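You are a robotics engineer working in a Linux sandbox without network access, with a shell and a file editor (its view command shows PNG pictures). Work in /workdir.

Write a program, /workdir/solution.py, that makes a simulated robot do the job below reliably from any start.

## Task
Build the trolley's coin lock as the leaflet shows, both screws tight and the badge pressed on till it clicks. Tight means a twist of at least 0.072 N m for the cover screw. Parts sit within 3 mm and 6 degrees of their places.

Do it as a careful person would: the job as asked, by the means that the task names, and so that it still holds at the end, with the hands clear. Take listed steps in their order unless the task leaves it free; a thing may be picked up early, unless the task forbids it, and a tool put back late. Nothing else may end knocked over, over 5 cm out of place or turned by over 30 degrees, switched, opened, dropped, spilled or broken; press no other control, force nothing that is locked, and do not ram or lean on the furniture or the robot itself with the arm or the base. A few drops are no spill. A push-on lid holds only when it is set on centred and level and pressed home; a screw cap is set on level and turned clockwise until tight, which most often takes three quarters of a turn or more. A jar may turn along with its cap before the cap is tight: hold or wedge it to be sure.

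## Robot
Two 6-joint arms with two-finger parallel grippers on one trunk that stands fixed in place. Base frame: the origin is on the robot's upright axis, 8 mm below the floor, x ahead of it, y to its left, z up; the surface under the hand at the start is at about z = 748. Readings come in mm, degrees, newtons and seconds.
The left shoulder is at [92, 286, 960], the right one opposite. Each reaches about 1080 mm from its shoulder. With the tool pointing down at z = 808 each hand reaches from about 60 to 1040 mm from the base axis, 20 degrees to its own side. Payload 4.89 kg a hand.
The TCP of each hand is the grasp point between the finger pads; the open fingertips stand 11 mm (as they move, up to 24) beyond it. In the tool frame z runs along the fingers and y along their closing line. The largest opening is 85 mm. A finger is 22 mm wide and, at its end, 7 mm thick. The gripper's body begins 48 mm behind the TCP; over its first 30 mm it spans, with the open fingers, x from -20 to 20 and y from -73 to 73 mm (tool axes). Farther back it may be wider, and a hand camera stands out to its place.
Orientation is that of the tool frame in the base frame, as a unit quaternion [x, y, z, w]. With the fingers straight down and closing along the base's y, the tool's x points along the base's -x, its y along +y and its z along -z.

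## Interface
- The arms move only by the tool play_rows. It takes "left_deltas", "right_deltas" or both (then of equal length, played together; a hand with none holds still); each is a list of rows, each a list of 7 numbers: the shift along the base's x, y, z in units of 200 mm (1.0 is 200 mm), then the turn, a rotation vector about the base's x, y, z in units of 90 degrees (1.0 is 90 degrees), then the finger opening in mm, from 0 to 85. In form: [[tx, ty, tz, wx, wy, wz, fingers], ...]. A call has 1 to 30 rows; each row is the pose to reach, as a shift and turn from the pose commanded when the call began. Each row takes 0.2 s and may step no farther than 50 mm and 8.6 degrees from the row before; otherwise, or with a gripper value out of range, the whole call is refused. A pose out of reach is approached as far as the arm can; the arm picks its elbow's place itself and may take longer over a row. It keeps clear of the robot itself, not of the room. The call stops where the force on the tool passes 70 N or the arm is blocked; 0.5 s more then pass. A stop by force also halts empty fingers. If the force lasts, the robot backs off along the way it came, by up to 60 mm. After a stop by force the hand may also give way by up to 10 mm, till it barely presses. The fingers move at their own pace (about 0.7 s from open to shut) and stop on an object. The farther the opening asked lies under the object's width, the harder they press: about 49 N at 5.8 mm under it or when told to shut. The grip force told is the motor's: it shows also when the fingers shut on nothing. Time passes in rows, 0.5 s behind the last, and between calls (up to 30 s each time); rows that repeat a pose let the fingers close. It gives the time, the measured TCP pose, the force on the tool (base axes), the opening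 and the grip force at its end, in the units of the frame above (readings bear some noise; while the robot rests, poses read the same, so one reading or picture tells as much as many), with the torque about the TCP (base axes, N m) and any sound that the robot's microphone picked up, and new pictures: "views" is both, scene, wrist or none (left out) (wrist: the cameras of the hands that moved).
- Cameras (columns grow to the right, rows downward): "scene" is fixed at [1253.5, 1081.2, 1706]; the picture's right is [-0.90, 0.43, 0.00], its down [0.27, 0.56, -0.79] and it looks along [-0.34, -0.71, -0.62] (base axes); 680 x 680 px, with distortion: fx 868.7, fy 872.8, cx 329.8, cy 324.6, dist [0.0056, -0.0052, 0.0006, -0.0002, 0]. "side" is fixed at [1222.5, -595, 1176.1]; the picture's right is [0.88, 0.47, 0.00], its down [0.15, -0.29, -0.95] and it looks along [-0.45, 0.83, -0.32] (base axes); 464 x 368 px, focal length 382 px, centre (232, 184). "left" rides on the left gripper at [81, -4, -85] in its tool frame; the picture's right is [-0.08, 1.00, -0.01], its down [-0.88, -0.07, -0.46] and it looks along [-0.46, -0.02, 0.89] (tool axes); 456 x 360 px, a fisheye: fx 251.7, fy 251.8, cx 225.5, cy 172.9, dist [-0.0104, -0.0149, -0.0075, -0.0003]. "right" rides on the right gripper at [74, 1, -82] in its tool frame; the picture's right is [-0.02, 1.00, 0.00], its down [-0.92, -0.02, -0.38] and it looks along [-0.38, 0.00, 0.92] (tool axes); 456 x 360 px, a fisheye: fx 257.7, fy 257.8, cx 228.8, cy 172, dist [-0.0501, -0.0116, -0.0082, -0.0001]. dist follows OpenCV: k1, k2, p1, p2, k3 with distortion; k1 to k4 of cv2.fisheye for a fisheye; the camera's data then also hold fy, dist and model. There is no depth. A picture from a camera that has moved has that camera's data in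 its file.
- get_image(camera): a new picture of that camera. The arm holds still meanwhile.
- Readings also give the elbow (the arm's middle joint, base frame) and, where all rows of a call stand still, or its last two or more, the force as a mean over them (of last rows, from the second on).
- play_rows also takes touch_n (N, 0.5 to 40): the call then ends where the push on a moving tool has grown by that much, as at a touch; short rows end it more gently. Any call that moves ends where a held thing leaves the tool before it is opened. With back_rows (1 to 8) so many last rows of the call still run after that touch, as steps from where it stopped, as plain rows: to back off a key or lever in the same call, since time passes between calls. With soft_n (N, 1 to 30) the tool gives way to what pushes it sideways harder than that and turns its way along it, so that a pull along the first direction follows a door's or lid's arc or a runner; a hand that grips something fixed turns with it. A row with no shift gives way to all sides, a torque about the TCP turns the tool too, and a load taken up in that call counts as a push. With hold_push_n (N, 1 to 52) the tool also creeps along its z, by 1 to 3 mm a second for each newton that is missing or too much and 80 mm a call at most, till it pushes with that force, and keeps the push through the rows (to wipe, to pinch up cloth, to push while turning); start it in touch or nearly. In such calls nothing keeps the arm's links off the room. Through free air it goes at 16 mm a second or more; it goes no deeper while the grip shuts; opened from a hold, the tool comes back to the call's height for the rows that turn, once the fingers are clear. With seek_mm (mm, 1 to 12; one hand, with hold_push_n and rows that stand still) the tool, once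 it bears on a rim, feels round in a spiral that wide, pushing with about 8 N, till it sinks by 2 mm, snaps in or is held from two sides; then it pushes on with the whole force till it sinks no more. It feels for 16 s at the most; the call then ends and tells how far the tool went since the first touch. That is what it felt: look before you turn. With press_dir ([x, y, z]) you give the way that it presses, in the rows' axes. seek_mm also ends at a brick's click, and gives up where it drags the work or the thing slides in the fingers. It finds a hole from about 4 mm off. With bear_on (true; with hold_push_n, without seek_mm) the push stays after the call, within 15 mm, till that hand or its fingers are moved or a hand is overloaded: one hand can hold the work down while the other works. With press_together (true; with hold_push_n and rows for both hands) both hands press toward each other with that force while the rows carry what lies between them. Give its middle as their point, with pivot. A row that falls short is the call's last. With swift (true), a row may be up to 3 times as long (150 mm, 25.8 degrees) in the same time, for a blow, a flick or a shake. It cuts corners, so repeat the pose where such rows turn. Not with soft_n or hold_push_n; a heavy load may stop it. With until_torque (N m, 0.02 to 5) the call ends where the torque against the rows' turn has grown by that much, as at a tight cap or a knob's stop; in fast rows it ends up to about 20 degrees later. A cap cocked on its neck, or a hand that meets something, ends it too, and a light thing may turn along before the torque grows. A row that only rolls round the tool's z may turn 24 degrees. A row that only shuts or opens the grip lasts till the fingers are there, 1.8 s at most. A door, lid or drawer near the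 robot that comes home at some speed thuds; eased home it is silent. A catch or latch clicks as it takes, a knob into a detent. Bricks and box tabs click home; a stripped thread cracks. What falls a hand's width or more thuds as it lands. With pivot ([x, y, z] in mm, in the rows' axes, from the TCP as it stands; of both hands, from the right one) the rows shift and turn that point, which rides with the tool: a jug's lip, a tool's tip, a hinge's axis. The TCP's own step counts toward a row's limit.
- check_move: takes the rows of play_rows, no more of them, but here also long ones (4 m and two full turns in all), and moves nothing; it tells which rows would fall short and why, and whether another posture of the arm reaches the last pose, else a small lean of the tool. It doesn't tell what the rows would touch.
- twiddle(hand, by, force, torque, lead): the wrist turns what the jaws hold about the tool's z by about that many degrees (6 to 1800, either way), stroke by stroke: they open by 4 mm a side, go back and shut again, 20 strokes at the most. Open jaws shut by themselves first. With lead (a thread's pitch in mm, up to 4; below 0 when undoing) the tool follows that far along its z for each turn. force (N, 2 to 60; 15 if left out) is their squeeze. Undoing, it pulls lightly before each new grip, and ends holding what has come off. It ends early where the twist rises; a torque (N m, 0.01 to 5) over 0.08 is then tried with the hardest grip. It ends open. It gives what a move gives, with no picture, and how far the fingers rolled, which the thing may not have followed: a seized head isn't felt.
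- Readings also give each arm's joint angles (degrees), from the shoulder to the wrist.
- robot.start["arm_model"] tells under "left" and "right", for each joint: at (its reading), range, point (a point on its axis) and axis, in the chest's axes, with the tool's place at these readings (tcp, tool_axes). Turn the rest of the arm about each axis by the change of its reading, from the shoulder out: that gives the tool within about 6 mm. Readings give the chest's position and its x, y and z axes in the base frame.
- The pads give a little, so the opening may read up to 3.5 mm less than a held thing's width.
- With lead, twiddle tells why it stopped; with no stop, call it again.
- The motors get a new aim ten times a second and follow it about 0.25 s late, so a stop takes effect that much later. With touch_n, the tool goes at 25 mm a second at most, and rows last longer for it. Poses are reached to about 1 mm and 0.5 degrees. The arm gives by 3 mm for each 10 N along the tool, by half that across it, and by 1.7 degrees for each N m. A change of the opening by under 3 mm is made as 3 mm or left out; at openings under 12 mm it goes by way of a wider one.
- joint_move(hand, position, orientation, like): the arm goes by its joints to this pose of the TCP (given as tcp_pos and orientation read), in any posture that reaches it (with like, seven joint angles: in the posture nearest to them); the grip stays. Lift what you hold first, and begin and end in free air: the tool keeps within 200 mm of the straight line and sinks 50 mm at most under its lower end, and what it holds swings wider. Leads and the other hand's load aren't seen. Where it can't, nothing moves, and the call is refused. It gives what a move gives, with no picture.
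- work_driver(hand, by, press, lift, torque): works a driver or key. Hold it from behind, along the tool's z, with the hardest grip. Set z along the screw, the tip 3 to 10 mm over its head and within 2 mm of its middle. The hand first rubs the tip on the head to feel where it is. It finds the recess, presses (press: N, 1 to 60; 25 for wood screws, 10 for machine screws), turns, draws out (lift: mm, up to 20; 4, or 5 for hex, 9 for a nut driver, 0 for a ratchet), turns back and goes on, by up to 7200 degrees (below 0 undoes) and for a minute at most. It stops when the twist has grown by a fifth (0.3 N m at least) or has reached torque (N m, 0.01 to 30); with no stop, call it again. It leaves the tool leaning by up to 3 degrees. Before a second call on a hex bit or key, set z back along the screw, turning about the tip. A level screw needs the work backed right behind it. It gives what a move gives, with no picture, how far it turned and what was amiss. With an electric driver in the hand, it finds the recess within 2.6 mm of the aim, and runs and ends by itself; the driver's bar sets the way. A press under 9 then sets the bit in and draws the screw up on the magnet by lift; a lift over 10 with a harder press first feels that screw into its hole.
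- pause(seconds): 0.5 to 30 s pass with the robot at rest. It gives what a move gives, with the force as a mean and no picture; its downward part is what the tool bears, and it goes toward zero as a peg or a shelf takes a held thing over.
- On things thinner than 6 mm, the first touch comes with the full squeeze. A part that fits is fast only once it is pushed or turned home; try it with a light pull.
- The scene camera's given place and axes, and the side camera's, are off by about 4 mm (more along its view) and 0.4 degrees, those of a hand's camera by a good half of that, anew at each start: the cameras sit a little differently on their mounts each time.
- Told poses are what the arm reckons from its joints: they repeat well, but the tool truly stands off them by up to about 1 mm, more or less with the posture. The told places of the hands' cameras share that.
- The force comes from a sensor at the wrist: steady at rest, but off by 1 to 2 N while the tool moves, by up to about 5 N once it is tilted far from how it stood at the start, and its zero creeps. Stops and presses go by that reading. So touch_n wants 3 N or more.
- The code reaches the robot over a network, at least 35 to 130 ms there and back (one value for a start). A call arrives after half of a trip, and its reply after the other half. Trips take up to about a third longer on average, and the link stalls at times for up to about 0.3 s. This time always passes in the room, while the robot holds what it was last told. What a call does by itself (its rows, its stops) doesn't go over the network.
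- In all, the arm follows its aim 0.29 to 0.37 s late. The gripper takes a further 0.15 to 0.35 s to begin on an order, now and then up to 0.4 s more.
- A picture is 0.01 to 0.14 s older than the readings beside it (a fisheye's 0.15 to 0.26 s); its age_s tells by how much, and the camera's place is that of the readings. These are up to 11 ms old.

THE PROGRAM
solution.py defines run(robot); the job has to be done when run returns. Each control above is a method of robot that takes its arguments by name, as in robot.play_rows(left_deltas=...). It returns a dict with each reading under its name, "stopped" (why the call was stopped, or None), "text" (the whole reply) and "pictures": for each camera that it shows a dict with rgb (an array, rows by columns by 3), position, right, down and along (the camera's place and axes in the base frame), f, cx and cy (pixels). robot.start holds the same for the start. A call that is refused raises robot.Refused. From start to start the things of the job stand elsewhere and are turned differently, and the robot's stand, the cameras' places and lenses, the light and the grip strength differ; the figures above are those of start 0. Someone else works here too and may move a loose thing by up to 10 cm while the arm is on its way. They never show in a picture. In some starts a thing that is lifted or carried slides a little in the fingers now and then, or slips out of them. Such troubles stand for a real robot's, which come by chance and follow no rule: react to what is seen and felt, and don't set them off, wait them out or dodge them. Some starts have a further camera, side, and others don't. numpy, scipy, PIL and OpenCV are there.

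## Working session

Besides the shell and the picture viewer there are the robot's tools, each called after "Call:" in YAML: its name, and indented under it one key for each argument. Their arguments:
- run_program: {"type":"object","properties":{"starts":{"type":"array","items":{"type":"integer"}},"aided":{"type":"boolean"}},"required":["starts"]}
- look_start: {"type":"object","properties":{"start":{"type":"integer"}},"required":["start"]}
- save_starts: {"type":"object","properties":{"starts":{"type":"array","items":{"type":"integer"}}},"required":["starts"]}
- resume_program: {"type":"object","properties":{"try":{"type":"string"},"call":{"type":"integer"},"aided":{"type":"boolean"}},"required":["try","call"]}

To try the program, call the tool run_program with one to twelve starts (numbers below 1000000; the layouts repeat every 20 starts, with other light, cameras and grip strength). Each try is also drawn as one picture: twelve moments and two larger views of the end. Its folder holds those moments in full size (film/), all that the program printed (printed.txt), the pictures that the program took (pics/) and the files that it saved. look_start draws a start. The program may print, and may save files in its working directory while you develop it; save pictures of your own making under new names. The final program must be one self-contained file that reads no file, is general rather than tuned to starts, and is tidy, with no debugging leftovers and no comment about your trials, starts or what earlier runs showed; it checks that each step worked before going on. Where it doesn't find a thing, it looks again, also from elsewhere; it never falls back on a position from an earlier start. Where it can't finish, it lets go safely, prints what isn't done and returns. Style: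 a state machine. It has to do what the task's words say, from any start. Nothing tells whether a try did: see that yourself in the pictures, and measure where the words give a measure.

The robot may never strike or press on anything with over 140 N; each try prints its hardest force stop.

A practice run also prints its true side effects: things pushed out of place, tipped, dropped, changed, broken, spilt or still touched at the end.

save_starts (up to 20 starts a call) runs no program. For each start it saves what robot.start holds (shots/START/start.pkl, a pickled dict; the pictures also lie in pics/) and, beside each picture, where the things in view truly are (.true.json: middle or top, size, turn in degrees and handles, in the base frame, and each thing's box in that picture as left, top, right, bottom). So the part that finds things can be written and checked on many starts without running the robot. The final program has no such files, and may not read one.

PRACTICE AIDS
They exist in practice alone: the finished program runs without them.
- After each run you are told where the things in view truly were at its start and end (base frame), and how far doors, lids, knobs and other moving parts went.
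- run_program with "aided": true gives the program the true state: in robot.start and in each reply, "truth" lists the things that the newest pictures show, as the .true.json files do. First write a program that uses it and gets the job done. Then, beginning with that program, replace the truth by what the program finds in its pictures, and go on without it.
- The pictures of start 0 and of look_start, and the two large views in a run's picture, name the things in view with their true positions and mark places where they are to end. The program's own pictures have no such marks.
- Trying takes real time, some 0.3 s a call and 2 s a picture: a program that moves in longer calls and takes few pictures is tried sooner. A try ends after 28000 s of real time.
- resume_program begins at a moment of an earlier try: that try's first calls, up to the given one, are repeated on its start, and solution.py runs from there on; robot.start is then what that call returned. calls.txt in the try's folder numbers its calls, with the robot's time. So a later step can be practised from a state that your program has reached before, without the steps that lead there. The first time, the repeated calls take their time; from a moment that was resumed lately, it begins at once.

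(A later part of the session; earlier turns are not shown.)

```bash
cd /workdir && ls -la . src dev && wc -c src/*.py
```

```text
.:
total 48
drwxr-xr-x  9 agent agent 4096 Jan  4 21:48 .
drwxr-xr-x 22 root  root  4096 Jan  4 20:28 ..
drwxr-xr-x  3 agent agent 4096 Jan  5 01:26 dev
drwxr-xr-x  2 agent agent 4096 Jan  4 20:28 pics
drwxr-xr-x 79 agent agent 4096 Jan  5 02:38 runs
drwxr-xr-x 42 agent agent 4096 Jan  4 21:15 shots
-rw-r--r--  1 agent agent  148 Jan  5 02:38 solution.py
drwxr-xr-x  2 agent agent 4096 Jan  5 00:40 src
drwxr-xr-x  3 agent agent 4096 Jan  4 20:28 start0
drwxr-xr-x  4 agent agent 4096 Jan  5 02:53 tmp

dev:
total 104
drwxr-xr-x 3 agent agent 4096 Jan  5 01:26 .
drwxr-xr-x 9 agent agent 4096 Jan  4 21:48 ..
drwxr-xr-x 2 agent agent 4096 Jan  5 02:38 __pycache__
-rw-r--r-- 1 agent agent 7887 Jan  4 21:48 ba.py
-rw-r--r-- 1 agent agent  231 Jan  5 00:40 build.sh
-rw-r--r-- 1 agent agent 2211 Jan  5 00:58 cache.py
-rw-r--r-- 1 agent agent 4133 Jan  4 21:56 camlib.py
-rw-r--r-- 1 agent agent 4850 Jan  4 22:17 collect.py
-rw-r--r-- 1 agent agent 1122 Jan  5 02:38 exp.py
-rw-r--r-- 1 agent agent  294 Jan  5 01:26 judge.py
-rw-r--r-- 1 agent agent  401 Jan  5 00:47 lib.py
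-rw-r--r-- 1 agent agent  721 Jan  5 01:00 lint.py
-rw-r--r-- 1 agent agent 2917 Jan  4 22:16 mv.py
-rw-r--r-- 1 agent agent 2161 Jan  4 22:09 phys.py
-rw-r--r-- 1 agent agent  188 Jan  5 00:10 res.sh
-rw-r--r-- 1 agent agent 1027 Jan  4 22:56 show.py
-rw-r--r-- 1 agent agent  128 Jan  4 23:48 sub.py
-rw-r--r-- 1 agent agent  568 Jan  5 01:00 tr.py
-rw-r--r-- 1 agent agent 9359 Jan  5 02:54 tracer.py
-rw-r--r-- 1 agent agent 6219 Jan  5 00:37 world.py

src:
total 132
drwxr-xr-x 2 agent agent  4096 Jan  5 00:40 .
drwxr-xr-x 9 agent agent  4096 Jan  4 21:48 ..
-rw-r--r-- 1 agent agent   627 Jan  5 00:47 _head.py
-rw-r--r-- 1 agent agent  2455 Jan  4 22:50 a_geometry.py
-rw-r--r-- 1 agent agent  8041 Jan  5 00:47 b_shapes.py
-rw-r--r-- 1 agent agent  4004 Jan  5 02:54 c_kinematics.py
-rw-r--r-- 1 agent agent  9058 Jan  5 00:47 d_view.py
-rw-r--r-- 1 agent agent  6370 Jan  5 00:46 d_vsearch.py
-rw-r--r-- 1 agent agent  3829 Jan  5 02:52 e_things.py
-rw-r--r-- 1 agent agent  6473 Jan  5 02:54 f_room.py
-rw-r--r-- 1 agent agent  7765 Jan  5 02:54 g_arm.py
-rw-r--r-- 1 agent agent  5540 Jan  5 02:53 h_parts.py
-rw-r--r-- 1 agent agent  9652 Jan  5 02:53 i_grasps.py
-rw-r--r-- 1 agent agent 12898 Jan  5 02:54 j_bench.py
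-rw-r--r-- 1 agent agent  9242 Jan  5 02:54 k_hands.py
-rw-r--r-- 1 agent agent 12389 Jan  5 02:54 m_job.py
  627 src/_head.py
 2455 src/a_geometry.py
 8041 src/b_shapes.py
 4004 src/c_kinematics.py
 9058 src/d_view.py
 6370 src/d_vsearch.py
 3829 src/e_things.py
 6473 src/f_room.py
 7765 src/g_arm.py
 5540 src/h_parts.py
 9652 src/i_grasps.py
12898 src/j_bench.py
 9242 src/k_hands.py
12389 src/m_job.py
98343 total
```

```bash
cd /workdir && cat src/_head.py src/a_geometry.py src/b_shapes.py src/c_kinematics.py
```

```text
"""Builds the trolley's coin lock: seats its parts in the leaflet's order, tightens both screws and presses the badge on.

Things are found by fitting their edges to the pictures of the hand cameras, and seated by touch.
The class Job at the end is the state machine; all that stands before it serves its states.
"""

import contextlib
import copy
import functools
import itertools
import math
from dataclasses import dataclass, field, replace

import cv2
import numpy as np
from scipy import fft, ndimage
from scipy.sparse.csgraph import dijkstra
from scipy.spatial import cKDTree
from scipy.spatial.transform import Rotation
# ---------------------------------------------------------------------------
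# Poses: 4 x 4 matrices, in mm and degrees
# ---------------------------------------------------------------------------


def shift(x=0.0, y=0.0, z=0.0):
    pose = np.eye(4)
    pose[:3, 3] = x, y, z
    return pose


def turn(x=0.0, y=0.0, z=0.0):
    """The pose that turns by the rotation vector (x, y, z)."""
    pose = np.eye(4)
    pose[:3, :3] = cv2.Rodrigues(np.radians([float(x), float(y), float(z)]))[0]
    return pose


def level(x, y, z, yaw):
    return shift(x, y, z) @ turn(z=yaw)


def inverse(pose):
    result = np.eye(4)
    result[:3, :3] = pose[:3, :3].T
    result[:3, 3] = -pose[:3, 3] @ pose[:3, :3]
    return result


def carry(pose, points):
    """Points given in the pose's frame, in the frame that the pose is given in."""
    return np.asarray(points, float) @ pose[:3, :3].T + pose[:3, 3]


def rotation_of(pose):
    return Rotation.from_matrix(pose[:3, :3]).as_rotvec(degrees=True)


def yaw_of(pose):
    return math.degrees(math.atan2(pose[1, 0] - pose[0, 1], pose[0, 0] + pose[1, 1]))


def tilt_of(pose):
    return math.degrees(math.acos(min(1.0, max(-1.0, pose[2, 2]))))


def upright(pose, point=(0, 0, 0)):
    """The pose set upright about a point of its own."""
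    return level(*carry(pose, point), yaw_of(pose)) @ shift(*np.negative(point))


def wrap(angle, period=360.0):
    return (angle + period / 2) % period - period / 2


def norm(vectors):
    return np.linalg.norm(vectors, axis=-1)


def unit(vectors):
    vectors = np.asarray(vectors, float)
    return vectors / np.maximum(norm(vectors), 1e-12)[..., None]


DOWN = turn(y=180)


def tool_poses(stances):
    """The tool poses for rows of x, y, z, yaw and lean: pointing down, turned, then leant by a level rotation vector."""
    stances = np.asarray(stances, float).reshape(-1, 6)
    nothing = np.zeros(len(stances))
    leans, yaws = np.c_[stances[:, 4:], nothing], np.c_[nothing, nothing, stances[:, 3]]
    poses = np.tile(np.eye(4), (len(stances), 1, 1))
    poses[:, :3, :3] = (Rotation.from_rotvec(leans, degrees=True) * Rotation.from_rotvec(yaws, degrees=True)).as_matrix()
    poses[:, :3, 3] = stances[:, :3]
    return poses @ DOWN


def lean_of(tool):
    """The level rotation vector that leans a tool away from pointing down."""
    axis = tool[:3, 2]
    return unit([axis[1], -axis[0]]) * math.degrees(math.atan2(math.hypot(*axis[:2]), -axis[2]))
# ---------------------------------------------------------------------------
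# Shapes: upright prisms that are added or cut away, and their edges
# ---------------------------------------------------------------------------


def box(x0, x1, y0, y1):
    x0, x1, y0, y1 = min(x0, x1), max(x0, x1), min(y0, y1), max(y0, y1)
    return np.array([[x0, y0], [x1, y0], [x1, y1], [x0, y1]], float)


def oblong(x, y, length, width):
    return box(x - length / 2, x + length / 2, y - width / 2, y + width / 2)


def disc(x, y, diameter, corners=24):
    angles = np.arange(corners) * 2 * np.pi / corners
    return np.stack([np.cos(angles), np.sin(angles)], 1) * diameter / 2 + [x, y]


def around(*radii):
    """The origin, and points in rings about it."""
    return np.concatenate([[(0, 0)], *(disc(0, 0, 2 * radius, 4 + 6 * ring) for ring, radius in enumerate(radii))])


def solid(outline, low, high):
    return np.asarray(outline, float), low, high, True


def hollow(outline, low, high):
    return np.asarray(outline, float), low, high, False


def outline_edges(outline, z):
    ring = np.c_[outline, np.full(len(outline), z)]
    return np.stack([ring, np.roll(ring, -1, 0)], 1)


def side_normals(outline):
    sides = np.roll(outline, -1, 0) - outline
    return unit(np.c_[sides[:, 1], -sides[:, 0], np.zeros(len(sides))])


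def wireframe(prisms, marks):
    """All edges as pairs of ends, with the normals of the two faces that meet there."""
    ends, faces = [], []
    for outline, low, high, _ in prisms:
        sides = side_normals(outline)
        up = np.tile([0.0, 0.0, 1.0], (len(outline), 1))
        bottom, top = outline_edges(outline, low), outline_edges(outline, high)
        ends += [bottom, top, np.stack([bottom[:, 0], top[:, 0]], 1)]
        faces += [np.stack(pair, 1) for pair in ((sides, -up), (sides, up), (np.roll(sides, 1, 0), sides))]
    for outline, z in marks:
        ends.append(outline_edges(np.asarray(outline, float), z))
        faces.append(np.tile([0.0, 0.0, 1.0], (len(outline), 2, 1)))
    return np.concatenate(ends), np.concatenate(faces)


class Shape:
    """A rigid thing made of convex upright prisms; marks are outlines printed on a top face.

    tint is its colour on the colour wheel, with grey in the middle and pure red at (1, 0),
    and bevel the radius to which its edges are rounded.
    """

    def __init__(self, prisms, marks=(), tint=(0.03, 0.06), bevel=0.0, spacing=1.5, cell=0.25):
        self.prisms, self.tint, self.bevel, self.cell = prisms, np.array(tint, float), bevel, cell
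        self.corners = np.concatenate([outline_edges(o, z)[:, 0] for o, *zs, adds in prisms if adds for z in zs])
        self.low, self.high = self.corners.min(0), self.corners.max(0)
        self.middle, self.radius = (self.low + self.high) / 2, norm(self.high - self.low) / 2
        self._map_heights()
        self._sample_edges(*wireframe(prisms, marks), spacing)

    @staticmethod
    def _within(outline, points):
        normals = side_normals(outline)[:, :2]
        return (points[..., :2] @ normals.T <= (outline * normals).sum(1)).all(-1)

    def _map_heights(self):
        spans = [np.arange(self.low[i] - self.cell / 2, self.high[i] + self.cell, self.cell) for i in (0, 1)]
        grid = np.stack(np.meshgrid(*spans, indexing="ij"), -1)
        self.floor, self.roof = np.full(grid.shape[:2], 1e6), np.full(grid.shape[:2], -1e6)
        for outline, low, high, adds in self.prisms:
            here = self._within(outline, grid)
            if adds:
                self.floor[here] = np.minimum(self.floor[here], low)
                self.roof[here] = np.maximum(self.roof[here], high)
            else:
                from_above, from_below = here & (self.roof <= high), here & (self.floor >= low)
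                self.roof[from_above] = np.minimum(self.roof[from_above], low)
                self.floor[from_below] = np.maximum(self.floor[from_below], high)
        inner = ndimage.distance_transform_edt(self.roof > self.floor) * self.cell > 2
        columns = np.dstack([grid, self.floor, self.roof])[inner]
        x, y, low, high = columns[np.linspace(0, len(columns) - 1, 60).astype(int)].T
        self.core = np.stack([x, y, low + (high - low) * np.resize([0.9, 0.75, 0.6], 60)], 1)

    def _holds_exactly(self, points):
        inside = np.zeros(points.shape[:-1], bool)
        for outline, low, high, adds in self.prisms:
            inside[self._within(outline, points) & (points[..., 2] > low) & (points[..., 2] < high)] = adds
        return inside

    def _sample_edges(self, ends, faces, spacing):
        """Keeps the stretches of the wireframe that are true creases, limbs of round faces, or print."""
        counts = np.maximum(1, np.round(norm(ends[:, 1] - ends[:, 0]) / spacing)).astype(int)
        edge = np.repeat(np.arange(len(ends)), counts)
        part = np.concatenate([(np.arange(n) + 0.5) / n for n in counts])[:, None]
        points = ends[edge, 0] * (1 - part) + ends[edge, 1] * part
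        first, second = faces[edge, 0], faces[edge, 1]
        bend = (first * second).sum(1)
        printed, smooth = bend > 0.9999, (bend > 0.8) & (bend <= 0.9999)
        probes = np.stack([unit(a * first + b * second) for a in (1, -1) for b in (1, -1)], 1)
        filled = self._holds_exactly(points[:, None] + 0.05 * probes)
        keep = printed | np.where(smooth, filled[:, 0] != filled[:, 3], filled.sum(1) % 2 == 1)
        outward = np.where(printed[:, None], first, unit((probes * ~filled[..., None]).sum(1)))
        self.edge, self.part, self.points = edge[keep], part[keep], points[keep]
        self.rounded = ((filled.sum(1) == 1) & (bend < 0.5))[keep]
        self.tangents = unit(ends[:, 1] - ends[:, 0])[self.edge]
        self.faces, self.smooth, self.printed, self.outward = faces[self.edge], smooth[keep], printed[keep], outward[keep]

    def resting(self, up):
        """The pose in which the shape lies on the plane z = 0 with a direction of its own pointing up."""
        x, y, z = unit(up)
        pose = turn(*unit([y + 1e-9, -x]) * math.degrees(math.acos(z)))
        return shift(z=-carry(pose, self.corners)[:, 2].min()) @ pose

    def holds(self, points):
        """Which points, given in the shape's own frame, lie in its material."""
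        cells = np.floor((points[..., :2] - self.low[:2]) / self.cell).astype(int) + 1
        i, j = (np.clip(cells[..., k], 0, self.roof.shape[k] - 1) for k in (0, 1))
        return (points[..., 2] > self.floor[i, j]) & (points[..., 2] < self.roof[i, j])

    def hides(self, points, eye):
        """Which points the shape hides from an eye; all in the shape's own frame."""
        rays = unit(eye - points) + 1e-9
        near, far = (self.low - points) / rays, (self.high - points) / rays
        enter = np.maximum(np.minimum(near, far).max(1), 0)
        leave = np.minimum(np.maximum(near, far).min(1), norm(eye - points))
        hidden = leave > enter
        steps = enter[hidden, None] + (leave - enter)[hidden, None] * np.linspace(0.02, 0.99, 32) ** 1.5
        hidden[hidden] = self.holds(points[hidden, None] + steps[..., None] * rays[hidden, None]).any(1)
        return hidden

    def seen_from(self, eye):
        """The indices of the edge points that show from an eye in the shape's own frame."""
        facing = np.einsum("nki,ni->nk", self.faces, eye - self.points)
        shown = np.flatnonzero(~self.smooth | (facing[:, 0] * facing[:, 1] < 0))
        return shown[~self.hides(self.points[shown] + 1.2 * self.cell * self.outward[shown], eye)]

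    def as_seen(self, index, eye):
        """Where these edge points show from an eye, once the edges are rounded."""
        points, outward = self.points[index], self.outward[index]
        limb = unit(np.cross(self.tangents[index], eye - points))
        lean = (limb * outward).sum(1, keepdims=True)
        normals = np.where(np.abs(lean) > math.sqrt(0.5), np.sign(lean) * limb, outward)
        return points + self.bevel * self.rounded[index, None] * (normals - math.sqrt(2) * outward)
# ---------------------------------------------------------------------------
# An arm's kinematics and the room that it takes up
# ---------------------------------------------------------------------------


class Linkage:
    """Closed-form kinematics of one arm with its elbow up, from the robot's own arm model.

    shunned are tool poses at which the arm has met something, or to which it found no route.
    """

    JOINTS = [0, 1, 3, 4, 5, 6]

    def __init__(self, model, chest):
        points, axes = np.array(model["point"]), np.array(model["axis"])
        across = axes[1]
        self.base = points[0] + chest
        self.offsets = (points[[1, 3, 6]] - points[0]) @ across
        flat = points - np.outer(points @ across, across)
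        self.upper, self.fore = norm(flat[3] - flat[1]), norm(flat[4] - flat[3])
        out = (points[6] - points[5]) @ axes[5]
        self.wrist = abs(out)
        self.hand = norm(np.array(model["tcp"]) - points[5] - out * axes[5])
        self.signs = np.sign([axes[0, 2], axes[6] @ np.array(model["tool_axes"])[2]])
        self.limits = np.array(model["range"])[self.JOINTS]
        self.shunned = []

    def solve(self, tools):
        """For N tool poses: the reach to spare (mm), the joint angles, and balls that cover the links."""
        tools = np.asarray(tools).reshape(-1, 4, 4)
        along = tools[:, :3, 2]
        hub = tools[:, :3, 3] - self.hand * along - self.base
        radius = np.maximum(norm(hub[:, :2]), abs(self.offsets[2]) + 1)
        heading = np.arctan2(hub[:, 1], hub[:, 0]) - np.arcsin(self.offsets[2] / radius)
        out = np.stack([np.cos(heading), np.sin(heading), 0 * heading], 1)
        across = np.stack([-np.sin(heading), np.cos(heading), 0 * heading], 1)
        link = unit(np.cross(along, across))
        wrist = hub - self.wrist * link
        far, high = (wrist * out).sum(1), wrist[:, 2]
        span = np.hypot(far, high)
        bend = np.arccos(np.clip((span**2 - self.upper**2 - self.fore**2) / (2 * self.upper * self.fore), -1, 1))
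        lift = np.arctan2(far, high) - np.arctan2(self.fore * np.sin(bend), self.upper + self.fore * np.cos(bend))
        pitch = np.arctan2(link[:, 2], (link * out).sum(1))
        swing = np.arccos(np.clip((along * across).sum(1) * np.sign(self.offsets[2]), -1, 1))
        roll = np.arctan2((link * tools[:, :3, 1]).sum(1), -(link * tools[:, :3, 0]).sum(1))
        joints = np.degrees(
            np.stack([heading * self.signs[0], lift, bend, lift + bend + pitch, swing, roll * self.signs[1]], 1))
        to_limit = np.minimum(joints - self.limits[:, 0], self.limits[:, 1] - joints).min(1)
        spare = np.minimum(self.upper + self.fore - span, 4 * to_limit)

        elbow = self.upper * (out * np.sin(lift)[:, None] + np.outer(np.cos(lift), [0, 0, 1]))
        first, second, third = (offset * across for offset in self.offsets)
        side = np.sign(self.offsets[2]) * across
        tip = elbow + (wrist - third - elbow) * (1 + 13 / self.fore)
        bars = [(first + 24 * side + 0.5 * elbow, first + 24 * side + elbow, 6, 64),
                (first - 24 * side + 0.5 * elbow, first - 24 * side + elbow, 6, 64),
                (elbow + 0.5 * first, elbow + second, 3, 58), (elbow + second, tip + second, 16, 59),
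                (wrist - third + second, wrist, 5, 48), (wrist - 4 * link, hub, 5, 58),
                (hub + 25 * along, hub + 120 * along, 5, 46)]
        centres = np.concatenate([np.linspace(a, b, n, axis=1) for a, b, n, _ in bars], 1) + self.base
        radii = np.concatenate([[r] * n for _, _, n, r in bars])
        return spare, joints, centres, radii

    def stance(self, tool):
        """A tool pose as a row for tool_poses, with the yaw counted the way that the wrist turns to it."""
        lean, joints = lean_of(tool), self.solve(tool)[1][0]
        rough = joints[0] * self.signs[0] - joints[5] * self.signs[1]
        return np.r_[tool[:3, 3], rough + wrap(yaw_of(turn(*-lean) @ tool @ DOWN) - rough), lean]
```

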